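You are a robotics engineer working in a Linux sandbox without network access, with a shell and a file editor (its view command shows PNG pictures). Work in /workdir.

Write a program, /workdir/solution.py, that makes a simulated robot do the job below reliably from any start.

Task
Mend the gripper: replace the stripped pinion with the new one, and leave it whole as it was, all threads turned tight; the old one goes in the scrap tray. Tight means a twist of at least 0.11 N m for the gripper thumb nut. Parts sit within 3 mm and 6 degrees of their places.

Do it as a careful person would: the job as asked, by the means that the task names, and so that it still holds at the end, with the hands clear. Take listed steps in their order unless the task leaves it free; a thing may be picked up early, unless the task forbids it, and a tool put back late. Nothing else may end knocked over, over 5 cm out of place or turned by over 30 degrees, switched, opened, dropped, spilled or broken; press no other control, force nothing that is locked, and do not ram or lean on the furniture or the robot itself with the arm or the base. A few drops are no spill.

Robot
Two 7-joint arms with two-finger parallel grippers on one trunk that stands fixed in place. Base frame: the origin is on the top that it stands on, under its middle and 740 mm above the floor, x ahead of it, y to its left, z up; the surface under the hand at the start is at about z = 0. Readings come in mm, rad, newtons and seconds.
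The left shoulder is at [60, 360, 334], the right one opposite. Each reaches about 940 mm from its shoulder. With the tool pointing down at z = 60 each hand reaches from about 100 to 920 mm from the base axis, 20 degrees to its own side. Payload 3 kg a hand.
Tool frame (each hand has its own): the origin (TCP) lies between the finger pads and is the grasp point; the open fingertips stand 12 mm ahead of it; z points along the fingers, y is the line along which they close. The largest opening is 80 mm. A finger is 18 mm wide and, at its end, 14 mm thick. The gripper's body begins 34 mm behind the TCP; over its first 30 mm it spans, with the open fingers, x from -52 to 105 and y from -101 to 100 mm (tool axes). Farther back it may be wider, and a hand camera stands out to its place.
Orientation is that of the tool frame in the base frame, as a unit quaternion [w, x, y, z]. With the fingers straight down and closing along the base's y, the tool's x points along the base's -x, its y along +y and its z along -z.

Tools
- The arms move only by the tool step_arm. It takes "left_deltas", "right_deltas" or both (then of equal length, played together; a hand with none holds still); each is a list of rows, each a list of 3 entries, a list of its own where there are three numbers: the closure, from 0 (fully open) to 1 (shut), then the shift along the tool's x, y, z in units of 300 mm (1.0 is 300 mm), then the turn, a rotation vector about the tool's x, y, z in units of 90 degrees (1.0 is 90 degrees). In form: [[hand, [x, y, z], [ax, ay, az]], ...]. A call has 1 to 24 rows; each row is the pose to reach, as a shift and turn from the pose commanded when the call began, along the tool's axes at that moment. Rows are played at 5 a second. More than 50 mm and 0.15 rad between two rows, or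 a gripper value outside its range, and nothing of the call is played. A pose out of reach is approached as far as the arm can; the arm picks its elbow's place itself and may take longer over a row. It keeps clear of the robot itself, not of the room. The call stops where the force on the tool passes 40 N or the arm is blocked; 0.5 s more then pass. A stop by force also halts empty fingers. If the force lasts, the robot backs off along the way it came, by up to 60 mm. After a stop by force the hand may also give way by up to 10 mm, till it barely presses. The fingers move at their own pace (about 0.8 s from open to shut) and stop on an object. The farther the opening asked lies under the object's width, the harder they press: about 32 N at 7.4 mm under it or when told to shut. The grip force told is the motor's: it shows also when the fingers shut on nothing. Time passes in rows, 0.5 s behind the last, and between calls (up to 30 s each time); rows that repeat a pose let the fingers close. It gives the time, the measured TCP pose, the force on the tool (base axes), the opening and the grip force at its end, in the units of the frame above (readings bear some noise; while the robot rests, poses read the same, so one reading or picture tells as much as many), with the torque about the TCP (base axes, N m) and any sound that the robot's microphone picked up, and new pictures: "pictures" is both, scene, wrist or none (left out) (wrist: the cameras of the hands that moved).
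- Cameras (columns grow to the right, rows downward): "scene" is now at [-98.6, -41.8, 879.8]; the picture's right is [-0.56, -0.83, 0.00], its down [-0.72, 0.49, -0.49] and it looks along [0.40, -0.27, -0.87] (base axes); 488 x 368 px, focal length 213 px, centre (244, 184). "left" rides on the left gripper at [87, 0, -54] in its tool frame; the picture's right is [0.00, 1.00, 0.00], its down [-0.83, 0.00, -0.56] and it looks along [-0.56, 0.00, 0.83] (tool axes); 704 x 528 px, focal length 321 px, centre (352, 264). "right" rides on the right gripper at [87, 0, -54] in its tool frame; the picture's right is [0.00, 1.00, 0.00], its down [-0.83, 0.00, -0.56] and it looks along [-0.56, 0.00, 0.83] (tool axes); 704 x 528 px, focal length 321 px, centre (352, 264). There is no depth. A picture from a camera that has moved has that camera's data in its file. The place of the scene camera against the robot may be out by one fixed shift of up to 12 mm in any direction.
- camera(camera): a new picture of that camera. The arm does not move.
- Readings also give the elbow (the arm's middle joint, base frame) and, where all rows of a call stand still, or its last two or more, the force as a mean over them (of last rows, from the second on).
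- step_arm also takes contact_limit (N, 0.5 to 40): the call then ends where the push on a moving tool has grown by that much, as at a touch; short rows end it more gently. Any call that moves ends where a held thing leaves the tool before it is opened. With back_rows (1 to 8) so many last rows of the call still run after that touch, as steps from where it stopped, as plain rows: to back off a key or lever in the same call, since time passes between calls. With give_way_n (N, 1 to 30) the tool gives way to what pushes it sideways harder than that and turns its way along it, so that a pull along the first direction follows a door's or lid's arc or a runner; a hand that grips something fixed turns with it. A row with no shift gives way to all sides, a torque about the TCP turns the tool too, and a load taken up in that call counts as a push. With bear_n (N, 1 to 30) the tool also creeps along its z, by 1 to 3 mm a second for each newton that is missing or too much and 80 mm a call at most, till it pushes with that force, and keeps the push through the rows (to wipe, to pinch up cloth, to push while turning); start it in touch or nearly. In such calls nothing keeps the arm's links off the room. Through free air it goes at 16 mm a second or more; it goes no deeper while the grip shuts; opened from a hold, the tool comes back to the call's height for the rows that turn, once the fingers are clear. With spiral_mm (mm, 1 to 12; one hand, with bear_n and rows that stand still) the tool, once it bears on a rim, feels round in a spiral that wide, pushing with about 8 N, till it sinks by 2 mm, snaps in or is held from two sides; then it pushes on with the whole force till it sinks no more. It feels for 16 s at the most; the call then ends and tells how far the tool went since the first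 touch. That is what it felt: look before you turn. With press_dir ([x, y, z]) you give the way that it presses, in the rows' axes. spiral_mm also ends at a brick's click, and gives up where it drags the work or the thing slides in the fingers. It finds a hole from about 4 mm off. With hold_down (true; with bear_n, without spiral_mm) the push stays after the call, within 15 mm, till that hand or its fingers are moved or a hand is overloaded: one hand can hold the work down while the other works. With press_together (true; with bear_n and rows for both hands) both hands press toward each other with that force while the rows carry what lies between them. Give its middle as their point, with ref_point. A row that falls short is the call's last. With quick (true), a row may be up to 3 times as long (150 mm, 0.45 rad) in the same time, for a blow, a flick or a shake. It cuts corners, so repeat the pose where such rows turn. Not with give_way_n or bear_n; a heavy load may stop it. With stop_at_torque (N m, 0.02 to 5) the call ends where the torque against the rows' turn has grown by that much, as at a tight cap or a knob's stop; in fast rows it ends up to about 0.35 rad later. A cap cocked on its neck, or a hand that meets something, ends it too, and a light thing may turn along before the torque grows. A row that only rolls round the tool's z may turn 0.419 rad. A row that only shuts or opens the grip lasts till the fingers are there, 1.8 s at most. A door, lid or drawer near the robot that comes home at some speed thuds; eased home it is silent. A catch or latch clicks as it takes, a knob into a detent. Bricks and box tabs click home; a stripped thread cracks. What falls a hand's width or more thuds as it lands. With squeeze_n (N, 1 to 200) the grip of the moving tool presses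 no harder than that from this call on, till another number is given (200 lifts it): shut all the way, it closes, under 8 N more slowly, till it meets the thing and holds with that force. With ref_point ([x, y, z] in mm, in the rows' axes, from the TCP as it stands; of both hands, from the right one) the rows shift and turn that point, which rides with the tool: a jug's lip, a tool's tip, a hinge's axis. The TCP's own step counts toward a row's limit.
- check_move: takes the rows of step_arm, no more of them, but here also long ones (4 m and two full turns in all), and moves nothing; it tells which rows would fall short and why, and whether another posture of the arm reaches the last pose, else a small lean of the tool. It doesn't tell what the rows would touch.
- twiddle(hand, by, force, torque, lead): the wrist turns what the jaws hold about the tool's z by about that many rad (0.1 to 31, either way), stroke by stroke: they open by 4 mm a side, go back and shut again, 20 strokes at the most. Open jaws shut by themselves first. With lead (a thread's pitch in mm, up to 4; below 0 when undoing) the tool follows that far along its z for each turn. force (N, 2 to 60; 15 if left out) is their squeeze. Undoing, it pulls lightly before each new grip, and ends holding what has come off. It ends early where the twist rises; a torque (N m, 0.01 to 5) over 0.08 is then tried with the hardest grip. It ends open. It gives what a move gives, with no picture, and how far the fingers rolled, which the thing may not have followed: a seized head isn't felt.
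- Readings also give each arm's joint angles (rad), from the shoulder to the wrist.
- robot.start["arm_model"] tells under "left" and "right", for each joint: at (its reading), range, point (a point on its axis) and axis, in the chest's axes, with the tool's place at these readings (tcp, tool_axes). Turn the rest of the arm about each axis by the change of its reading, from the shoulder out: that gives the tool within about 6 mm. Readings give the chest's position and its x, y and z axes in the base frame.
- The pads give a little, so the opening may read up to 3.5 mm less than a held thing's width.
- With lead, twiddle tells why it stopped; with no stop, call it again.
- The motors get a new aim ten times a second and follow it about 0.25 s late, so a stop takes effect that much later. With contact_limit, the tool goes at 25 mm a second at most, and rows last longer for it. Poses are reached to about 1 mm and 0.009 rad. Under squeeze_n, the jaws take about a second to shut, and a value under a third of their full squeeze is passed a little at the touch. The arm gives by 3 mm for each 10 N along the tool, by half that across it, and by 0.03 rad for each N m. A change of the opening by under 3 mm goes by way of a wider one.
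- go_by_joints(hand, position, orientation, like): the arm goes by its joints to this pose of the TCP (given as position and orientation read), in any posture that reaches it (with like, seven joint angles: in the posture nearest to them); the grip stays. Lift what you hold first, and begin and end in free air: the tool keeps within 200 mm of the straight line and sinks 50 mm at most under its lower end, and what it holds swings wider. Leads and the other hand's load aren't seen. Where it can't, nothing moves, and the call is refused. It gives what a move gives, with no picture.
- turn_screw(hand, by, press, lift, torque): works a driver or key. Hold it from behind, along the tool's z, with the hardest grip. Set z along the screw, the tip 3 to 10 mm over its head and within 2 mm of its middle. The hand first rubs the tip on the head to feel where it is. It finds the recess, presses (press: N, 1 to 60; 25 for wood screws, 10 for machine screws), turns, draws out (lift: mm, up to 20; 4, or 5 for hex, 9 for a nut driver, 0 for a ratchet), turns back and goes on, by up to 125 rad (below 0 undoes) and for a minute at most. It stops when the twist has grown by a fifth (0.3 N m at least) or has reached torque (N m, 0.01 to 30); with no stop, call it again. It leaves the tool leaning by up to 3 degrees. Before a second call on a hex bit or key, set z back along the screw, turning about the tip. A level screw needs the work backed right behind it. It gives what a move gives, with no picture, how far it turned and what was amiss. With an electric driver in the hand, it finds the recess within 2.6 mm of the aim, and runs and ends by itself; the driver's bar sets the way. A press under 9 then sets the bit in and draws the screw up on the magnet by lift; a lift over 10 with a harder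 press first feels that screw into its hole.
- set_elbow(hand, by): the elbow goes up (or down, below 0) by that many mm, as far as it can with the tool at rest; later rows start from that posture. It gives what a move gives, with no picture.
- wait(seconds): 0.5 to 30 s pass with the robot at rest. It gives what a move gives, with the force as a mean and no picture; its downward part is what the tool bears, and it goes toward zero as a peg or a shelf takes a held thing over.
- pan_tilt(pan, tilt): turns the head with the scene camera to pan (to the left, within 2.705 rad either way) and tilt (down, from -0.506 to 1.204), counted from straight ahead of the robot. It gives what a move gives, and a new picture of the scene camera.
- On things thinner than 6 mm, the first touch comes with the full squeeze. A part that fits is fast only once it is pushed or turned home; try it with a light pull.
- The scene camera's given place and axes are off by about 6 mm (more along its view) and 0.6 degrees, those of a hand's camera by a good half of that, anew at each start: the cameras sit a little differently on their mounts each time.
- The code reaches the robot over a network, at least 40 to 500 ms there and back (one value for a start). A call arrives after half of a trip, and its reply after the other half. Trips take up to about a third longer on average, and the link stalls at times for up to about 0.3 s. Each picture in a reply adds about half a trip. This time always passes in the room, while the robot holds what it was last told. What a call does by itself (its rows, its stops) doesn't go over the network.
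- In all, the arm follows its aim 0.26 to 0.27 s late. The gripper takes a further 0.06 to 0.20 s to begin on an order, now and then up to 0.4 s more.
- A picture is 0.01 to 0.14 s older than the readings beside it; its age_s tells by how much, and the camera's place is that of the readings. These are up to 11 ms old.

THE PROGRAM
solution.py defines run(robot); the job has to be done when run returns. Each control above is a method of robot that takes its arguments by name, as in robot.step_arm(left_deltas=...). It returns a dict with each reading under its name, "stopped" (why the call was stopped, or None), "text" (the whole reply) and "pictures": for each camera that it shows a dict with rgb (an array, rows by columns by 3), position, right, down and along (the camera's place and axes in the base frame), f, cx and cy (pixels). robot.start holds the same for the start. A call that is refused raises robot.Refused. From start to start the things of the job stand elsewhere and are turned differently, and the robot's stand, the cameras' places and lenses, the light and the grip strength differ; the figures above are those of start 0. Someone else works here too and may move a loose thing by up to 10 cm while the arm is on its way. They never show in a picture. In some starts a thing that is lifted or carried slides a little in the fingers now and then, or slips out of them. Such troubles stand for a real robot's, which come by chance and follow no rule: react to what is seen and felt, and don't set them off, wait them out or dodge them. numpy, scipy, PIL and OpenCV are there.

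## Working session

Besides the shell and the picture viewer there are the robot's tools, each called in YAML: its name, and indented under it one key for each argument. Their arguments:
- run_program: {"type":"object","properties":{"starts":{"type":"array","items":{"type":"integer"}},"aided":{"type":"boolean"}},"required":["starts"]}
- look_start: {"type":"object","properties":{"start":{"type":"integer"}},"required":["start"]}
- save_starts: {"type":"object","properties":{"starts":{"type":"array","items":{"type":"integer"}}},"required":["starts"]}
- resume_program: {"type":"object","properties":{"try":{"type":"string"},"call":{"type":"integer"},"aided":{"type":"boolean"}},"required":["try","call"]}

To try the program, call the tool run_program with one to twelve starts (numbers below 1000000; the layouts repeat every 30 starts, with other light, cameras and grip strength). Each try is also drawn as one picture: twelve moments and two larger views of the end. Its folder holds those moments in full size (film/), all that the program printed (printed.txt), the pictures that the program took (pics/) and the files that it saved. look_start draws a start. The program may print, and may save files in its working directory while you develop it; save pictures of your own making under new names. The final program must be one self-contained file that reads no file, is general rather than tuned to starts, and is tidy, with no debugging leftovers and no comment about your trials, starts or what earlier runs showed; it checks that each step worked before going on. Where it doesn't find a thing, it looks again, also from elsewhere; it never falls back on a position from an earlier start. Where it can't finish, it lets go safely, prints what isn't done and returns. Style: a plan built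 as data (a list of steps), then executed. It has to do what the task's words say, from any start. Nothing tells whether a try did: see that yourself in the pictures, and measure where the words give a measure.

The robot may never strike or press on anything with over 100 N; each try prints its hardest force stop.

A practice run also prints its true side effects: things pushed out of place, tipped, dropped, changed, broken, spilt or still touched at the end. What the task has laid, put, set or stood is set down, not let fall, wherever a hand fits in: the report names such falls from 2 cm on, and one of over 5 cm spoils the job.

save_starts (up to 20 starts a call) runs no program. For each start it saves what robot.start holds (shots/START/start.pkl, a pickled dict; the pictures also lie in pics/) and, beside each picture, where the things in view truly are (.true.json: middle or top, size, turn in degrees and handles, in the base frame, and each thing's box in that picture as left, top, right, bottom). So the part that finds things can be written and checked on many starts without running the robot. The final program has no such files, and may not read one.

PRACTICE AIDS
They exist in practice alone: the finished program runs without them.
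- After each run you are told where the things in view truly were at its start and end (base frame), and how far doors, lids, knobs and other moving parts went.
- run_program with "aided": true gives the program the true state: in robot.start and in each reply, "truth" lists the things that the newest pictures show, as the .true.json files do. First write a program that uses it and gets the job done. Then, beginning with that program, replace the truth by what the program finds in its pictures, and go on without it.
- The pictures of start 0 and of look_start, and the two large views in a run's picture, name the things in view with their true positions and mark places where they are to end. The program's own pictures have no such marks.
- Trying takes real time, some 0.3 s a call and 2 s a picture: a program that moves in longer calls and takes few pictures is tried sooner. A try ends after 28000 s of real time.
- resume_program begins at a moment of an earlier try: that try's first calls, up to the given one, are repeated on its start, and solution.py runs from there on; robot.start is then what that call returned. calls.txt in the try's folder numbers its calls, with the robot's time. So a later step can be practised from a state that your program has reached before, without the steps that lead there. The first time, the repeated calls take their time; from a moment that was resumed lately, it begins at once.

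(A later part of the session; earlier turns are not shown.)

```bash
cd /workdir/dev; cat src/c_hand.py; cat dbg.py drop.py
```

```text
# ---------------------------------------------------------------- Moving

class Hand:
    """One arm. `aim` is the pose last commanded, `pose` the one last measured.

    `load` is the part in its fingers, `hold` that part's pose in the tool frame and `held` its width there.
    """
    OPEN = 80

    def __init__(self, robot, side):
        self.robot, self.side = robot, side
        self.outward = 1 if side == 'left' else -1
        self.shoulder = np.array([60.0, 360.0 * self.outward])
        self.mount, self.calibrated = np.eye(4), False
        self.rest = pointing((460, 360 * self.outward, 380), 0)
        self.load = self.hold = self.held = None
        self.read(robot.start)
        self.aim, self.opening = self.pose, self.OPEN

    def read(self, reply):
        w, x, y, z = reply[self.side + '_orientation']
        self.pose = frame(reply[self.side + '_position'], Rotation.from_quat([x, y, z, w]).as_rotvec())
        self.width, self.push = reply[self.side + '_grip_width'], reply[self.side + '_wrist_force'][2]
        self.joints, self.reply = reply[self.side + '_joint angles'], reply

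    def polar(self, point):
        """A point's distance and bearing from the shoulder, and its height."""
        x, y = point[:2] - self.shoulder
        return np.array([np.hypot(x, y), np.arctan2(y, x), point[2]])

    def point(self, distance, bearing, z):
        return np.r_[self.shoulder + distance * np.array([np.cos(bearing), np.sin(bearing)]), z]

    def easy_yaw(self, point):
        """The yaw at which the last joint is in the middle of its range."""
        return self.polar(point)[1] - self.outward * PI / 4

    def yaw(self, pose):
        easy = self.easy_yaw(pose[:3, 3])
        return easy + wrap(heading(pose) - easy)

    def eased(self, pose):
        """Poses near this one at which the arm moves freely; none if it does so here."""
        place = self.polar(pose[:3, 3])
        frees = [np.clip(place, (340, -widest, 0), (640, widest, 500)) for widest in (1.0, 0.5)]
        return [] if np.allclose(place, frees[0]) else [frame(self.point(*free) - pose[:3, 3]) @ pose for free in frees]

    def line(self, start, goal, pace=40):
        """Poses from start to goal, `pace` mm apart, that swing round the shoulder."""
        a, b = self.polar(start[:3, 3]), self.polar(goal[:3, 3])
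        spin = self.yaw(goal) - self.yaw(start)
        lean = rotvec(inv(flat(0, 0, 0, spin) @ start) @ goal)
        count = int(max(norm((b - a) * (1, max(a[0], b[0]), 1)) / pace, (abs(spin) + norm(lean)) / 0.14)) + 1
        poses = []
        for t in np.arange(1, count + 1) / count:
            pose = flat(0, 0, 0, t * spin) @ start @ frame(turn=t * lean)
            pose[:3, 3] = self.point(*(a + t * (b - a)))
            poses.append(pose)
        return poses

    def rows(self, poses, opening):
        steps = [inv(self.aim) @ pose for pose in poses]
        return {self.side + '_deltas': [[1 - opening / self.OPEN, (step[:3, 3] / 300).tolist(),
                                         (rotvec(step) / (PI / 2)).tolist()] for step in steps]}

    def reaches(self, poses):
        some = poses[::-int(np.ceil(len(poses) / 24))][::-1]
        try:
            return 'every row is in reach' in self.robot.check_move(**self.rows(some, self.opening))['text']
        except self.robot.Refused:
            return False

    def follow(self, poses, opening=None, **options):
        """Go through the poses. Tells whether a touch or twist named in `options` ended the move."""
        if opening is not None and not self.load:
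            self.opening = opening
        for first in range(0, len(poses), 24):
            some = poses[first:first + 24]
            self.read(self.robot.step_arm(**self.rows(some, self.opening), **options))
            stop, short = self.reply['stopped'] or '', 'out of reach' in self.reply['text']
            self.aim = self.pose if stop or short or 'bear_n' in options else some[-1]
            if self.load and ('left the tool' in stop or self.width < self.held - 4.5):
                part, self.load = self.load, None
                part.pose, part.known = flat(*self.pose[:2, 3], 0), False
                raise Fault(f'the {part.name} slipped out of the fingers')
            if 'asked' in stop:
                return True
            if stop or short:
                raise Halt(stop or 'a pose was out of reach')
        return False

    def go(self, goal=None, opening=None, pace=40, **options):
        return self.follow(self.line(self.aim, self.aim if goal is None else goal, pace), opening, **options)

    def swivel(self):
        """Much rolling of the wrist lets the elbow creep sideways, which narrows the arm's reach."""
        return max(abs(self.joints[2]), abs(self.joints[4]) - 0.4)

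    def raise_elbow(self):
        if self.swivel() > 0.9:
            self.read(self.robot.set_elbow(hand=self.side, by=120))

    def unwind(self):
        """Go through free air to the place of rest, into a posture with the elbow on top."""
        self.read(self.robot.go_by_joints(hand=self.side, position=self.rest[:3, 3].tolist(), orientation=[0, 0, 1, 0],
                                          like=[0, -0.25, 0, 2.3, 0, 1.1, 0]))
        self.aim = self.pose if self.reply['stopped'] else self.rest

    def settle(self, goal):
        """Take out what the arm stands off the goal."""
        for _ in range(5):
            error, twist = goal[:3, 3] - self.pose[:3, 3], rotvec(inv(self.pose) @ goal)
            if norm(error[:2]) < 0.3 and abs(error[2]) < 1 and norm(twist) < 0.008:
                return
            self.go(frame(0.7 * error) @ self.aim @ frame(turn=0.5 * twist))

    def rub(self, goal, width, twist):
        """Bear lightly on the load and rub it round about the goal, so that it sinks in where it fits."""
        centre = raised(goal, self.aim[2, 3] - goal[2, 3])
        pivot = frame((centre @ self.hold)[:3, 3])
        poses = []
        for phase in np.arange(1, 25) * PI / 24:
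            swell = np.sqrt(abs(np.sin(phase)))
            offset = flat(*swell * np.array([width * np.cos(7 * phase), width * np.sin(7 * phase), 0, twist * np.sin(4 * phase)]))
            poses.append(pivot @ offset @ inv(pivot) @ centre)
        self.follow(poses, bear_n=4)

    def close_on(self, part, width=None):
        width, opening = width or part.width, self.opening
        self.follow([self.aim] * 2, max(width - 8.5, 0))
        if abs(self.width - width) > max(3, 0.18 * width):
            self.go(opening=opening)
            raise Fault(f'the fingers did not close on the {part.name}')
        self.held = self.width

    def lift_force(self):
        """The mean upward force on the tool at rest."""
        self.follow([self.aim] * 8)
        return self.reply[self.side + '_mean force'][2]

    def look(self):
        self.follow([self.aim], pictures='wrist')
        y = self.width / 2
        finger = [prism(oblong(10.5, 8, y=y + 7.5), -9, 13.5),
                  prism(oblong(12, 14, y=y + 20), -40, -6, oblong(11, 8, y=y + 9))]
        fingers = [carry(self.pose, solid * (1, side, 1)) for solid in finger for side in (1, -1)]
        return View(self.reply['pictures'][self.side], self.mount, fingers)

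    def lowest(self, tool):
        """How high the load's lowest point is with the tool at this pose."""
        return carry(tool @ self.hold, self.load.shape.points)[:, 2].min()

    def standing(self, spot, yaw, pitch):
        """The tool's pose at which its load, or else a fingertip, comes down on the spot."""
        tool = pointing((0, 0, 0), yaw, pitch)
        lowest = min(self.lowest(tool), *carry(tool, [(-10, 0, 14), (10, 0, 14)])[:, 2])
        x, y, _ = carry(tool @ self.hold, self.load.shape.middle)
        return frame(spot[:3, 3] - (x, y, lowest)) @ tool

    def clearance(self, pose, opening, tops):
        """How far the hand at this pose stays from the bench and from obstacles, given by their tops."""
        half = opening / 2
        boxes = [(-10, 10, half + 14, 12), (-12, 12, half + 24, -6), (-35, 35, 101, -34), (-52, 105, 50, -34)]
        if self.load:
            x, y, z = carry(self.hold, self.load.shape.points).T
            boxes.append((x.min() - 3, x.max() + 3, abs(y).max() + 3, z.max()))
        x, y, z = carry(inv(pose), tops[norm(tops[:, :2] - pose[:2, 3], axis=1) < 220]).T
        gaps = [np.max([near - x, x - far, abs(y) - wide, z - front], 0).min(initial=99) for near, far, wide, front in boxes]
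        lowest = min(carry(pose, ring(oblong((far - near) / 2, wide, x=(far + near) / 2), front))[:, 2].min()
                     for near, far, wide, front in boxes[:4])
        return min(gaps) if lowest > 1.5 else -1


class Strokes:
    """A hand that stands at a thumb nut and turns it, stroke by stroke, between two yaws.

    It presses down all the while, for nothing else keeps the housing from turning along.
    `depth` is how far below its grip it has to aim for that; the arm's give differs with its posture.
    """

    def __init__(self, hand, nut, top, low, high):
        self.hand, self.nut, self.low, self.high = hand, nut, low, high
        self.top, self.turned, self.halts = top, 0.0, 0
        self.press, self.depth = 17.0, 3.0
        self.place = hand.aim[:3, 3] - (0, 0, top)

    def at(self, yaw, dz=0.0):
        return pointing(self.place + (0, 0, self.top + dz), yaw)

    def roll(self, yaw, step, dz=0.0, rise=0.0, **options):
        hand, start = self.hand, self.hand.yaw(self.hand.aim)
        count = int(abs(yaw - start) / step) + 1
        return hand.follow([self.at(start + (yaw - start) * t, dz + rise * t) for t in np.arange(1, count + 1) / count], **options)

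    def bear_down(self, yaw):
        hand = self.hand
        hand.follow([self.at(yaw, -self.depth * share) for share in (0, 0.4, 0.8, 1)], self.nut.width - 8.5)
        if abs(hand.width - self.nut.width) > 3:
            raise Fault(f'the fingers did not close on the {self.nut.name}')
        while hand.push < self.press - 3 and self.depth < 7:
            self.depth += 1
            hand.go(self.at(yaw, -self.depth))
        if hand.push > self.press + 4:
            self.depth -= 1
            hand.go(self.at(yaw, -self.depth))

    def give_in(self, target):
        """After a halt on the way to the target yaw: press less, or keep short of that place."""
        yaw = self.hand.yaw(self.hand.pose)
        self.halts += 1
        if self.hand.reply['stopped']:
            self.press, self.depth = max(self.press - 2, 13), max(self.depth - 2, 2)
        elif target > yaw:
            self.high = yaw - 0.15
        else:
            self.low = yaw + 0.15
        if self.halts > 5 or self.high - self.low < 0.45:
            raise Fault(f'the hand is hindered in turning the {self.nut.name}')

    def stroke(self, turn, step, **options):
        """One stroke, which undoes the nut if `turn` is above 0. Tells whether the twist ended it."""
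        hand, tight = self.hand, False
        start = target = (self.low + self.high - turn) / 2
        hand.raise_elbow()
        try:
            self.roll(start, 0.4)
            self.bear_down(start)
            target = start + turn
            tight = self.roll(target, step, -self.depth, self.top_after(turn) - self.top, **options)
        except Halt:
            self.give_in(target)
        turned = 0 if target == start else hand.yaw(hand.aim) - start
        self.top, self.turned = self.top_after(turned), self.turned + turned
        hand.go(self.at(hand.yaw(hand.aim)))
        hand.go(opening=self.nut.opening)
        return tight

    def top_after(self, turn):
        return np.clip(self.top + LEAD * turn / (2 * PI), TIGHT_TOP, LOOSE_TOP)

    def wind(self, turns, step, **options):
        end = self.turned + turns * 2 * PI
        while abs(left := end - self.turned) > 0.1:
            if self.stroke(left / np.ceil(abs(left) / (self.high - self.low)), step, **options):
                return True
        return False

    def draw_up(self):
        """Run the nut down: briskly at first, and slowly where it may come snug. Tells whether it did."""
        brisk = max((self.top - TIGHT_TOP) / LEAD - 1.3, 0)
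        self.wind(-brisk, 0.4, stop_at_torque=TIGHT[1])
        return self.wind(-3, 0.12, stop_at_torque=SNUG)

    def is_free(self):
        """Lift the nut a little: while the thread still holds, the housing hangs on it."""
        hand, middle = self.hand, self.at((self.low + self.high) / 2)
        hand.go(middle)
        empty = hand.lift_force()
        hand.close_on(self.nut)
        hand.go(raised(middle, 4), pace=2)
        free = hand.lift_force() > empty - 0.9
        if not free:
            hand.go(middle, pace=2)
            hand.go(opening=self.nut.opening)
        return free


# ======== development tracing
import pickle, traceback, functools
np.set_printoptions(precision=1, suppress=True, linewidth=220)
_out = None; _depth = 0; _now = dict(t=0, truth=[], q=0, n=0, calls=0); _looks = []; _job = None
def P(*a):
    global _out
    _out = _out or open('out.txt', 'w')
    print('%6.1f c%-4d' % (_now['t'], _now['calls']), ' ' * _depth, *a, file=_out, flush=True)
_NAMES = {'gripper housing': 'gripper housing', 'scrap tray': 'scrap tray', 'first thumb nut': 'gripper thumb nut', 'second thumb nut': 'gripper thumb nut',
          'bearing bridge': 'bearing bridge', 'stripped pinion': 'stripped pinion', 'new pinion': 'pinion'}
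def _ps(p): return '(%.1f %.1f %.1f y%.1f t%.0f)' % (*p[:3, 3], np.degrees(heading(p)), np.degrees(tilt(p)))
def _err(thing, pose=None):
    pose = thing.pose if pose is None else pose
    c = carry(pose, (0, 0, 33 if thing.shape is HOUSING else thing.shape.height / 2))
    ts = [t for t in _now['truth'] if t['name'] == _NAMES[thing.name]]
    if not ts: return 'notruth'
    t = min(ts, key=lambda t: norm(c - t['centre']))
    dy = np.degrees(wrap(heading(pose) - np.radians(t['yaw'] + (90 if thing.shape is BRIDGE else 0)), thing.shape.period)) if thing.shape.period else 0
    return 'err%s y%.0f T%d' % (c - t['centre'], dy, t['tilt'])
def _s(a):
    if isinstance(a, Thing): return a.name
    if isinstance(a, Hand): return a.side
    if isinstance(a, np.ndarray): return _ps(a) if a.shape == (4, 4) else str(a)
    if isinstance(a, (float, np.floating)): return '%.2f' % a
    if isinstance(a, (int, str, bool, np.bool_, type(None))): return str(a)
    if isinstance(a, tuple): return ','.join(map(_s, a))
    return '.'
def _trace(cls, name, before=True, after=None):
    f = getattr(cls, name)
    @functools.wraps(f)
    def g(self, *a, **k):
        global _depth
        head = name + ' ' + ' '.join(map(_s, a))
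        if before: P(head)
        _depth += 1
        try: r = f(self, *a, **k)
        finally: _depth -= 1
        if after: P(('' if before else head) + ' ->', _s(r), after(self, *a))
        return r
    setattr(cls, name, g)
_fit = fit
def fit(*a, **k):
    m = _fit(*a, **k); _now['q'] = m.quality; return m
_best = best
def best(ms):
    m = _best(ms); _now['q'] = m.quality; return m
_look = Hand.look
def _look2(self):
    v = _look(self); _now['truth'] = self.reply.get('truth', []); _now['n'] += 1
    p = self.reply['pictures'][self.side]
    _looks.append(dict(n=_now['n'], t=_now['t'], side=self.side, pose=self.pose, width=self.width, mount=self.mount, truth=_now['truth'], load=self.load and self.load.name, hold=self.hold,
                       housing=_job.housing.pose, parts={q.name: q.pose for q in _job.parts}, pic={**p, 'rgb': cv2.imencode('.jpg', p['rgb'], [cv2.IMWRITE_JPEG_QUALITY, 98, cv2.IMWRITE_JPEG_SAMPLING_FACTOR, cv2.IMWRITE_JPEG_SAMPLING_FACTOR_444])[1]}))
    with open('looks.pkl', 'ab') as f: pickle.dump(_looks[-1], f)
    return v
Hand.look = _look2
_q = lambda: 'q%.2f #%d' % (_now['q'], _now['n'])
def _jaws(s):
    return 'jaws' + str([round(float((inv(s.housing.pose) @ np.r_[t['centre'], 1])[0]), 1) for t in _now['truth'] if 'jaw' in t['name']])
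for _n in ('remove', 'scrap', 'install', 'run_down', 'tighten', 'inspect', 'retreat', 'recover', 'find', 'fetch', 'mesh', 'topple', 'put_down', 'put_in', 'take_out', 'pick_up', 'unscrew', 'note_state', 'restore', 'shift_jaw'):
    if hasattr(Job, _n): _trace(Job, _n)
_trace(Job, 'survey', after=lambda s: ' '.join(t.name[-6:] + _ps(t.pose) for t in (s.housing, s.tray, s.new)) + ' worker ' + s.worker.side)
_trace(Job, 'calibrate', after=lambda s: '%s %s %s %s %s' % (s.hand.side, _q(), s.hand.mount[:3, 3], np.degrees(rotvec(s.hand.mount)), _err(s.housing)))
_trace(Job, 'track', False, lambda s, t, v: '%s %s %s %s' % (_q(), _ps(t.pose), _err(t), _jaws(s) if t is s.housing else ''))
def _rel(s, thing):
    ts = [t for t in _now['truth'] if t['name'] == _NAMES[thing.name]]
    if not ts: return ''
    t = min(ts, key=lambda t: norm(thing.pose[:2, 3] - t['centre'][:2]))
    return 'rel%s' % carry(inv(s.housing.pose), t['centre']).round()
_trace(Job, 'examine', False, lambda s, t, p, *_: '%s %s %s %s %s' % (_q(), _ps(t.pose), _err(t), _rel(s, t), 'FITTED' * bool(t.fitted)))
_trace(Job, 'check_hold', False, lambda s, v: '%s hold%s %s' % (_q(), s.hand.hold[:3, 3], _err(s.hand.load, s.hand.pose @ s.hand.hold)))
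_trace(Job, 'check_seat', False, lambda s, p, v: '%s %s' % (_q(), _err(p, s.housing.pose @ p.seat)))
_trace(Job, 'lift', False, lambda s, p, pose: 'w%.1f hold%s inhand%.0f lean%.0f' % (s.hand.width, s.hand.hold[:3, 3], 180 - np.degrees(tilt(s.hand.hold)), 180 - np.degrees(tilt(s.hand.aim))))
_trace(Job, 'let_go', False, lambda s: '')
_trace(Job, 'jaw_places', False, lambda s: '')
_trace(Job, 'in_tray', False, lambda s, p: '')
_trace(View, 'share', False, lambda s, *a: '')
_trace(Strokes, 'is_free', False, lambda s: 'depth %.0f' % s.depth)
_trace(Strokes, 'give_in', False, lambda s, t: 'span %.1f..%.1f depth %.0f' % (s.low, s.high, s.depth))
_lf = Hand.lift_force
def _lf2(self):
    f = _lf(self); P('Fz', f, 'z', self.pose[2, 3]); return f
Hand.lift_force = _lf2
_sinit = Strokes.__init__
def _sinit2(self, hand, nut, top, low, high):
    _sinit(self, hand, nut, top, low, high); P('span %.1f..%.1f' % (low, high), 'top %.1f' % top, 'z', hand.pose[2, 3])
Strokes.__init__ = _sinit2
class _Robot:
    def __init__(self, robot): self.robot = robot; self.start = robot.start; self.Refused = robot.Refused
    def check_move(self, **k):
        _now['calls'] += 1
        r = self.robot.check_move(**k)
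        if 'every row is in reach' not in r['text']: P('   x', r['text'][26:150].replace('\n', ' '))
        return r
    def set_elbow(self, **k):
        _now['calls'] += 1; j = _job.hand.joints[:3]; r = self.robot.set_elbow(**k); P('   elbow', j, r[k['hand'] + '_joint angles'][:3], r['stopped'] or ''); return r
    def go_by_joints(self, **k):
        _now['calls'] += 1; j = _job.hand.joints; r = self.robot.go_by_joints(**k); P('   joints', j, r[k['hand'] + '_joint angles'], r['stopped'] or ''); return r
    def step_arm(self, **k):
        _now['calls'] += 1
        r = self.robot.step_arm(**k); _now['t'] = r['time_s']; side = 'left' if 'left_deltas' in k else 'right'
        o = {a: b for a, b in k.items() if 'deltas' not in a and a != 'pictures'}
        snd = [l for l in r['text'].split('\n') if 'sound' in l.lower() or 'heard' in l.lower()]
        if r['stopped'] or snd or 'bear_n' in o or o.get('stop_at_torque', 0) > .15 or 'out of reach' in r['text']:
            w, x, y, z = r[side + '_orientation']
            P('   !', o, (r['stopped'] or '')[11:62], r[side + '_position'], 'yaw %.2f' % heading(frame(turn=Rotation.from_quat([x, y, z, w]).as_rotvec())), 'F', r[side + '_wrist_force'], 'w', r[side + '_grip_width'], *snd)
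        return r
def _state(job):
    keep = lambda o, ks: {k: getattr(o, k) for k in ks}
    return dict(hands=[{**keep(h, ('mount', 'calibrated', 'hold', 'held', 'aim', 'opening')), 'load': h.load and h.load.name} for h in job.hands],
                hand=job.hand and job.hand.side, worker=job.worker and job.worker.side, housing=job.housing.pose, tray=job.tray.pose,
                parts=[keep(p, ('pose', 'seat', 'fitted', 'known', 'tool', 'socket')) for p in job.parts],
                job=keep(job, ('home', 'jaw_homes', 'bad_spots')))
def _restore(job, run, call):
    with open(f'/workdir/runs/{run}/states.pkl', 'rb') as f:
        bench = pickle.load(f)
        while True:
            c, title, st = pickle.load(f)
            if c == call: break
    job.bench = Bench.__new__(Bench); job.bench.__dict__.update(bench)
    for h, d in zip(job.hands, st['hands']):
        h.__dict__.update(d); h.load = next((p for p in job.parts if p.name == d['load']), None)
    job.hand, job.worker = (next((h for h in job.hands if h.side == st[k]), None) for k in ('hand', 'worker'))
    job.housing.pose, job.tray.pose = st['housing'], st['tray']
    for p, d in zip(job.parts, st['parts']): p.__dict__.update(d)
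    job.__dict__.update(st['job']); _now['calls'] = call
    return title
def attempt(robot, title, action, *arguments):
    if _job.bench is not None and title != 'free the hand':
        with open('states.pkl', 'ab') as f:
            if f.tell() == 0: pickle.dump(_job.bench.__dict__, f)
            pickle.dump((_now['calls'], title, _state(_job)), f)
        P('STEP', title, _job.hand and _job.hand.joints[:3])
    try:
        action(*arguments)
    except (Fault, robot.Refused) as fault:
        print(f'Could not {title}: {str(fault)[:100]}'); P('FAULT', title, fault, _job.hand and _job.hand.joints); return False
    except Exception:
        P(traceback.format_exc()); raise
    return True
_jinit = Job.__init__
def _jinit2(self, robot):
    global _job
    _jinit(self, robot); _job = self
Job.__init__ = _jinit2
_RESUME = None
_make_plan = make_plan
def make_plan(job):
    plan = _make_plan(job)
    if _RESUME:
        titles = [t for t, *_ in plan]; first = titles.index(_restore(job, *_RESUME[:2]))
        plan = plan[first:first + _RESUME[2]]
    return plan
_run = run
def run(robot):
    _run(_Robot(robot)); P('END', 'drift', _ps(inv(_job.home) @ _job.housing.pose) if _job.home is not None else '')

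# ======== practice of recovery: the fingers are opened over the housing
_WHICH = None
def _regain(job, part):
    job.locate(part); job.use(job.worker)
    if part.fitted: (job.unscrew if part in job.nuts else job.take_out)(part)
    else: (job.seize if part is job.old else job.fetch)(part)
def _fumble(job, part, rng):
    hand = job.hand
    if not hand.load: return
    if not job.held_square(): return
    def upright(turn):
        seat = job.housing.pose @ part.seat @ turn
        tool = pointing((0, 0, 0), heading(seat @ inv(hand.hold)))
        return frame(seat[:3, 3] - carry(tool, hand.hold[:3, 3])) @ tool
    goal, view = job.approach_housing(lambda: job.between_jaws(part, map(upright, job.turns(part))), like=part.socket)
    kind = rng.choice(['over', 'low', 'lane', 'lane', 'lane'])
    if kind == 'over': pose = frame((*rng.normal(0, 1.5, 2), 0)) @ job.hover(goal)
    elif kind == 'low': pose = frame((*rng.normal(0, 1.0, 2), part.lead_in * rng.uniform(0.5, 1.3))) @ goal
    else:
        out = job.outlets(hand.aim)[-2:]
        gate = min(out, key=lambda o: apart(o[0], hand.aim) if part in job.nuts else apart(o[0], job.housing.pose) * (-1 if part is job.bridge else rng.normal()))[0]
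        pose = frame((gate - hand.aim)[:3, 3] * rng.uniform(0.1, 0.75)) @ hand.aim
        if hand.clearance(pose, hand.held, job.obstacles()) < 6 or not hand.reaches(hand.line(hand.aim, pose)): pose = hand.aim
    if kind == 'low': pose = raised(pose, max(part.lead_in + 2 - (pose[2, 3] - goal[2, 3]), 0))
    hand.go(pose)
    P('FUMBLE', part.name, kind, carry(inv(job.housing.pose), (hand.pose @ hand.hold)[:3, 3]))
    hand.load = None; hand.follow([hand.aim] * 2, part.width + 10)
    part.pose, part.known = flat(*hand.pose[:2, 3], 0), False
    job.recover()
_plan0 = _make_plan
def _make_plan(job):
    plan = _plan0(job); rng = np.random.default_rng(int(abs(job.hands[0].pose[:3, 3].sum() + job.hands[1].pose[0, 3]) * 10) + _SEED)
    which = _WHICH or rng.choice(['nut', 'bridge', 'pinion'])
    def loop(part, n): return [s for k in range(n) for s in ((f'regain {part.name} {k}', _regain, job, part), (f'fumble {part.name} {k}', _fumble, job, part, rng))]
    if which == 'nut': return plan[:2] + loop(job.nuts[0], 4) + [plan[9]]
    if which == 'bridge': return plan[:5] + loop(job.bridge, 4) + [plan[8]]
    return plan[:6] + loop(job.old, 2) + plan[6:7] + loop(job.new, 2) + plan[7:8]
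_SEED = 0
```

```bash
cd /workdir/dev; cat src/b_vision.py; cat dr.sh o.sh sm.py; ./b.sh dbg.py drop.py
```

```text
# ---------------------------------------------------------------- Seeing

def sample(image, pixels, order=1):
    return ndimage.map_coordinates(image, [pixels[..., 1], pixels[..., 0]], order=order)


def morph(mask, operation, size):
    kernel = cv2.getStructuringElement(cv2.MORPH_ELLIPSE, (int(size) | 1,) * 2)
    return cv2.morphologyEx(mask.astype(np.uint8), operation, kernel) > 0


def patches(mask, least):
    """The connected patches of a mask that have at least so many pixels."""
    count, labels, stats, _ = cv2.connectedComponentsWithStats(mask.astype(np.uint8))
    return [labels == k for k in range(1, count) if stats[k, cv2.CC_STAT_AREA] >= least]


class View:
    """One picture with its camera. Tints are taken against the bench's wood, which cancels the light."""
    FINE = 3

    def __init__(self, picture, mount, fingers):
        axes = Rotation.from_matrix(np.c_[picture['right'], picture['down'], picture['along']])
        self.given = frame(picture['position'], axes.as_rotvec())
        self.pose = self.given @ mount
        self.f, self.centre = picture['f'], np.array([picture['cx'], picture['cy']]) - 0.5
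        self.rgb = picture['rgb'].astype(np.float32)
        self.size = self.rgb.shape[:2]
        self.clear = self.draw(fingers, fine=1) == 0
        log = np.log(cv2.GaussianBlur(self.rgb, (0, 0), 0.8) + 6)
        tints = np.stack([log[..., 0] - log[..., 1], log[..., 1] - log[..., 2], log[..., 1]])
        woody = (abs(tints[0] - 0.23) < 0.12) & (abs(tints[1] - 0.38) < 0.2)
        if not woody.any():
            raise Fault('the bench is not in the picture')
        red, warm, self.light = tints - np.median(tints[:, woody], 1)[:, None, None]
        cool = -red - warm
        tests = {'yellow': [(warm - 0.25) / 0.12, (0.25 - red) / 0.1],
                 'orange': [(red - 0.24) / 0.1, (warm + 0.02) / 0.08],
                 'red': [(red - 0.42) / 0.15, (0.02 - warm) / 0.08],
                 'blue': [(cool - np.clip(cool, 0.3, 0.8)) / 0.2],
                 'grey': [(cool - 0.2) / 0.1, (0.8 - cool) / 0.15],
                 'dim': [(cool - 0.2) / 0.1, (0.8 - cool) / 0.15, -self.light / 0.12],
                 'black': [(cool - 0.2) / 0.1, (0.8 - cool) / 0.15, (-0.5 - self.light) / 0.2],
                 'white': [(cool - 0.15) / 0.1, (self.light + 0.45) / 0.2],
                 'wood': [(0.13 - abs(red)) / 0.05, (0.15 - abs(cool)) / 0.05 + 2 * (cool < 0)]}
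        self.colours = {name: np.clip(np.min(test, 0), -1, 1) * self.clear for name, test in tests.items()}

    def project(self, points, camera=None):
        rays = carry(inv(self.pose if camera is None else camera), points)
        return self.centre + self.f * rays[..., :2] / np.maximum(rays[..., 2:], 1)

    def ray(self, pixel):
        ray = self.pose[:3, :3] @ np.r_[(pixel - self.centre) / self.f, 1]
        return ray / norm(ray)

    def on_level(self, pixel, z):
        ray = self.ray(pixel)
        return self.pose[:3, 3] + ray * (z - self.pose[2, 3]) / min(ray[2], -1e-3)

    def draw(self, solids, bores=(), fine=FINE):
        """The mask of what the solids cover, at `fine` times the picture's size."""
        def hull(points):
            pixels = (self.project(points.reshape(-1, 3)) + 0.5) * fine - 0.5
            return cv2.convexHull(np.clip(pixels, -1e4, 1e4).astype(np.float32))

        mask = np.zeros(np.multiply(self.size, fine), np.uint8)
        for solid in solids:
            cv2.fillConvexPoly(mask, np.int32(np.round(hull(solid))), 1)
        for low, high in bores:
            area, through = cv2.intersectConvexConvex(hull(low), hull(high))
            if area > 0:
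                cv2.fillConvexPoly(mask, np.int32(np.round(through)), 0)
        return mask

    def cover(self, shape, pose):
        return (self.draw([carry(pose, solid) for solid in shape.solids], fine=1) > 0) & self.clear

    def share(self, shape, pose):
        """How much of what the shape would cover here has its colour."""
        cover = self.cover(shape, pose)
        return (cover & (self.colours[shape.colour] > 0)).sum() / max(cover.sum(), 1)

    def sightings(self, shape):
        """(likeness, rough pose) of the patches on the bench that could be the shape, the best first."""
        by_wood = morph(morph(self.colours['wood'] > 0, cv2.MORPH_OPEN, 5), cv2.MORPH_DILATE, 11)
        mask = np.zeros(self.size, bool)
        for patch in patches(self.colours[shape.colour] > 0, 25):
            if by_wood[morph(patch, cv2.MORPH_GRADIENT, 3)].mean() > 0.15:
                mask |= patch
        found = []
        for group in patches(morph(mask, cv2.MORPH_DILATE, 0.7 * shape.radius * self.f / self.pose[2, 3]), 60):
            hull = cv2.convexHull(cv2.findNonZero(np.uint8(group & mask)))
            patch = cv2.fillConvexPoly(np.zeros(self.size, np.uint8), hull, 1) > 0
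            x, y, _ = self.on_level(np.array(ndimage.center_of_mass(patch))[::-1], shape.height / 2)
            poses = [flat(x, y, 0, yaw) for yaw in shape.yaws]
            likeness = [(cover & patch).sum() / (cover | patch).sum() for cover in (self.cover(shape, p) for p in poses)]
            if max(likeness) > 0.35:
                found.append((max(likeness), poses[np.argmax(likeness)]))
        return sorted(found, key=lambda sighting: -sighting[0])

    def outline(self, shape, pose, reach):
        """Seek the picture's edges within `reach` pixels of the shape's outline.

        Gives the shape's points that have an edge, their normals in the picture, where the edges
        lie along these, and how many points were tried.
        """
        on_rims = shape.rims is not None and reach <= 3
        points, tangents = shape.rims if on_rims else shape.edges
        at = self.project(carry(pose, points))
        along = self.project(carry(pose, points + 0.1 * tangents)) - at
        normal = along[:, ::-1] * (1, -1) / (norm(along, axis=1)[:, None] + 1e-9)
        keep = sample(self.clear, at, 0)
        if not on_rims:
            mask = self.draw([carry(pose, s) for s in shape.solids], [carry(pose, b) for b in shape.bores])
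            inner, outer = (sample(mask, (at + s * normal + 0.5) * self.FINE - 0.5, 0).astype(int) for s in (-0.4, 0.4))
            keep &= inner != outer
            normal *= (inner - outer)[:, None]
        points, at, normal = points[keep], at[keep], normal[keep]

        steps = np.arange(-reach - 2, reach + 2.01, 0.25)
        across = at[:, None] + steps[:, None] * normal[:, None]
        colour = sample(self.colours[shape.colour], across)
        slope = sum(ndimage.gaussian_filter1d(sample(self.rgb[..., c], across), 2.5, order=1) ** 2 for c in range(3))
        shifts, middle = steps[8:-8], slope[:, 8:-8]
        if on_rims:
            peak = (middle >= slope[:, 7:-9]) & (middle > slope[:, 9:-7]) & (middle > 1)
            score = peak * middle ** 0.5 * np.exp(-(shifts / reach) ** 2) * (colour.max(1, keepdims=True) > 0)
        else:
            total = np.cumsum(colour, 1)
            inside, outside = (total[:, 8:-8] - total[:, :-16]) / 8, (total[:, 8:-8] - total[:, 16:]) / 8
            score = (np.minimum(inside, outside) > 0.1) * (inside + outside + 0.5 - 0.5 * abs(shifts) / reach)
        rough = shifts[score.argmax(1)]
        weight = slope ** 2 * np.exp(-((steps - rough[:, None]) / (0.8 if on_rims else 1.5)) ** 4) + 1e-30
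        place = (at * normal).sum(1) + weight @ steps / weight.sum(1)
        found = score.max(1) > 0
        return points[found], normal[found], place[found], len(points)


@dataclass
class Match:
    pose: np.ndarray
    quality: float
    good: bool
    mount: np.ndarray


ON_LEVEL = (10, 10, 0, 0, 0, 0.2)
ANY_WAY = (10, 10, 10, 0.3, 0.3, 0.3)
NEAR, WIDE = (12, 6, 3, 2, 2), (40, 25, 12, 6, 4, 3, 2, 2)


def fit(views, shape, pose, freedom, reaches=NEAR, axes=None, calibrate=False):
    """Move the shape till its outline lies on the edges in the views.

    `freedom` is the likely shift and turn along `axes` (the base's, if none are given).
    With `calibrate`, the camera's seat on the hand is fitted along with it.
    """
    axes = frame(pose[:3, 3]) if axes is None else axes
    spread = np.r_[freedom, np.array([4, 4, 4, 0.006, 0.006, 0.006]) * calibrate]
    free = np.flatnonzero(spread)

    def unpack(x):
        move = np.zeros(12)
        move[free] = x * spread[free]
        return axes @ frame(move[:3], move[3:6]) @ inv(axes) @ pose, frame(move[6:9], move[9:])

    def cameras(mount):
        return [view.given @ mount if calibrate else view.pose for view in views]

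    def misfit(x):
        moved, mount = unpack(x)
        return np.concatenate([(view.project(carry(moved, points), camera) * normal).sum(1) - place
                               for view, camera, (points, normal, place, _) in zip(views, cameras(mount), edges)])

    def cost(x, scale):
        error = misfit(x)
        return np.r_[error / (1 + (error / scale) ** 2) ** 0.25 / 1.5, x]

    x = np.zeros(len(free))
    for reach in reaches:
        edges = [view.outline(shape, unpack(x)[0], reach) for view in views]
        x = least_squares(cost, x, max_nfev=12, args=(0.25 * reach,)).x
        for view, camera in zip(views, cameras(unpack(x)[1])):
            view.pose = camera
    quality = (abs(misfit(x)) < 1.2).sum() / max(sum(edge[3] for edge in edges), 20)
    return Match(unpack(x)[0], quality, quality >= shape.fair, unpack(x)[1])


def best(matches):
    return max(matches, key=lambda match: match.quality)


def stances(shape):
    """Poses about its middle that cover the ways in which a shape may lie."""
    leans = (0.25, 0.5, 0.85, PI / 2) + (() if shape is BRIDGE else (2.2, 2.7))
    tips = [(0, 0), *product(leans, np.arange(8) * PI / 4)] + ([] if shape is BRIDGE else [(PI, 0)])
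    return [flat(0, 0, 0, toward) @ frame(turn=(0, lean, 0)) @ flat(0, 0, -shape.height / 2, spin - toward)
            for lean, toward in tips for spin in shape.yaws]


def guesses(views, shape, centre, taken):
    """Poses round the centre, and off the taken points, at which the views show the shape's colour; the likeliest first."""
    step = 2.5
    cells = np.moveaxis(np.mgrid[-150:150:step, -150:150:step, -10:110:step], 0, -1) + (*centre[:2], 0)
    votes = np.mean([sample(view.colours[shape.colour], view.project(cells)) for view in views], 0)
    dense = ndimage.gaussian_filter(votes, 2)[::2, ::2, ::2]
    middles = cells[::2, ::2, ::2]
    keep = (dense > -0.2) & (norm(middles[..., :2] - centre[:2], axis=-1) < 115) & (abs(middles[..., 2] - 45) < 43)
    for point in taken:
        keep &= norm((middles - point) * (1, 1, 0.5), axis=-1) > 17
    middles = middles[keep][np.argsort(-dense[keep])[:1500]]

    outline = shape.points[::len(shape.points) // 60] - shape.middle
    core, halo = (shape.middle + outline * (1 + by / abs(outline).max(0)) for by in (-1.5, 6))
    options = []
    for stance in stances(shape) if len(middles) else ():
        def vote(points):
            spots = np.round((middles[:, None] + carry(stance, points) - cells[0, 0, 0]) / step).astype(int)
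            return votes.ravel()[np.ravel_multi_index(np.moveaxis(spots, -1, 0), votes.shape, mode='clip')].mean(1)

        sunk = np.maximum(-3 - middles[:, 2] - carry(stance, shape.points)[:, 2].min(), 0)
        score = vote(core) - 0.5 * vote(halo) - 0.1 * sunk - 0.05 * min(tilt(stance), 1)
        options += [(score[k], frame(middles[k]) @ stance) for k in np.argsort(-score)[:4]]
    given = []
    for _, pose in sorted(options, key=lambda option: -option[0]):
        if not any(alike(pose, other, 12, 0.45) for other in given):
            given.append(pose)
            yield pose


def recognise(views, shape, centre, taken):
    """The best match for a part that lies any way up near the centre; None if there is no good one."""
    def settle(guess):
        match = fit(views, shape, guess, ANY_WAY, axes=frame(carry(guess, shape.middle)))
        lowest = carry(match.pose, shape.points)[:, 2].min()
        match.quality -= 0.1 * max(-1.5 - lowest, 0) + 0.04 * min(tilt(match.pose), 1) + 0.03 * (lowest > 3)
        return match

    matches = sorted(map(settle, islice(guesses(views, shape, centre, taken), 20)), key=lambda match: -match.quality)
    over = frame(2 * shape.points.mean(0), (PI, 0, 0))
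    matches += [settle(match.pose @ over) for match in matches[:6] if shape is not BRIDGE]
    matches = [match for match in matches if match.quality >= shape.fair
               and all(norm(carry(match.pose, shape.middle) - point) > 12 for point in taken)]
    return best(matches) if matches else None


class Bench:
    """A map from the overview: where the bench is bare, and the tops of what stands on it and of the wall behind it."""
    CELL = 5
    LEAFLET_SLOPE, LEAFLET_TOP, CLUTTER_TOP = 1.9, 280, 75

    def __init__(self, views, housing):
        self.cells = np.moveaxis(np.mgrid[100:750:self.CELL, -750:750:self.CELL, :1], 0, -1)[:, :, 0].astype(float)
        seen, wood, taken, white, dull = np.zeros((5, *self.cells.shape[:2]), bool)
        for view in views:
            pixels = view.project(self.cells)
            edges = ndimage.gaussian_gradient_magnitude(cv2.medianBlur(view.light, 5), 1.5)
            plain = (view.colours['wood'] > 0) & (edges < 0.045)
            seen |= sample(view.clear, pixels, 0)
            wood |= sample(morph(plain, cv2.MORPH_OPEN, 5), pixels, 0)
            taken |= sample(morph(view.clear & ~plain, cv2.MORPH_DILATE, 3), pixels, 0)
            beside = view.draw([carry(housing, prism(circle(75), 0, 110))], fine=1) == 0
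            white |= sample(view.colours['white'] * beside, pixels) > 0
            dull |= sample(view.colours['grey'], pixels) > 0
        self.room = ndimage.distance_transform_edt(np.pad(seen & ~taken, 1))[1:-1, 1:-1] * self.CELL

        ahead = self.cells[..., 0] > 220
        clutter = morph(dull, cv2.MORPH_OPEN, 5) & ahead & (norm(self.cells - housing[:3, 3], axis=2) > 230)
        sheets = morph(ndimage.binary_fill_holes(morph(white & ahead, cv2.MORPH_CLOSE, 3)), cv2.MORPH_OPEN, 9)
        behind = np.cumsum(sum(patches(sheets, 600), np.zeros_like(seen)), 0) > 0
        behind = ndimage.grey_closing(behind, size=(1, 31))
        ramp = np.minimum(np.cumsum(behind, 0) * self.CELL * self.LEAFLET_SLOPE, self.LEAFLET_TOP)
        heights = np.maximum(ndimage.maximum_filter1d(ramp, 7, axis=1), clutter * ~behind * self.CLUTTER_TOP)
        far_edge = self.cells[wood.sum(1) > 20][-1, ::2, :2]
        wall = [ring(far_edge - (10, 0), z) for z in (100, 250, 400, 550)]
        self.tops = np.vstack([np.dstack([self.cells[..., :2], heights])[heights > 0], *wall])

    @staticmethod
    def holds(pose):
        return 60 < pose[0, 3] < 750 and abs(pose[1, 3]) < 720

#!/bin/bash
# dr.sh NNN [start]: the recovery lines of a batch
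for d in /workdir/runs/$1_start${2:-*}; do echo "== ${d##*/}"; awk '/FUMBLE/{on=1} on' $d/out.txt | grep -E "FUMBLE|examine|lift |FAULT|END|Traceback|Error|left the tool|passed its" | sed -E 's/  +/ /g; s/^ ?[0-9.]+ //; s/(first|second) thumb //g; s/bearing //g; s/examine ([a-z ]+) \[[^]]*\]/ex/; s/lift [a-z ]+ \([^)]*\) -> None/lift/' | cut -c1-${W:-130}; done
#!/bin/bash
# o.sh START [from] [to]: trace of the newest run of a start, without reach checks
grep -v "   x " $(ls -d /workdir/runs/*_start$1 | tail -1)/out.txt | sed 's/   */ /g' | cut -c1-${W:-170} | sed -n "${2:-1},${3:-200}p"
import sys,re,glob
for d in sorted(glob.glob('/workdir/runs/%s_start*'%sys.argv[1]),key=lambda d:int(d.split('start')[1])):
    L=open(d+'/out.txt').read().split('\n'); out=[]; last=None; step=''
    for l in L:
        if 'survey' not in l and 'worker' in l: out.append(l.split('worker ')[1][0].upper())
        if 'STEP' in l: step=''.join(w[0] for w in l.split('STEP ')[1].split('[')[0].replace('the ','').split())
        m=re.search(r'track gripper housing . -> True q\S+ #\d+ \((\S+) (\S+) \S+ y(\S+)',l)
        if m:
            y=float(m[3])
            if last is not None and abs(y-last)>2.5: out.append('%+.0f'%((y-last+90)%180-90))
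            last=y
        if 'span' in l: a,b=map(float,re.search(r'span (\S+)\.\.(\S+)',l).groups()); out.append('[%s %.1f]'%(step,b-a) if b-a<3.1 else '[%s]'%step)
        if 'jaw_places' in l: out.append('J'+re.sub(r'\s+',' ',l.split('->')[1].strip()))
        if 'shift_jaw' in l: out.append('shift')
        if 'bear_n' in l: out.append('rub:'+step+'@%s'%re.search(r'\[\S+ \S+ (\S+)\]',l)[1])
        if 'give_in' in l: out.append('halt')
        if '   elbow' in l: out.append('e')
        if '   joints' in l: out.append('JOINTS')
        if 'left the tool' in l or 'slipped' in l: out.append('DROP')
        if 'FAULT' in l: out.append('F!')
        if 'END' in l: out.append(l.split()[0]+'s '+l.split('drift')[1])
    print(d.split('_')[1],' '.join(out))
1784 solution.py
```

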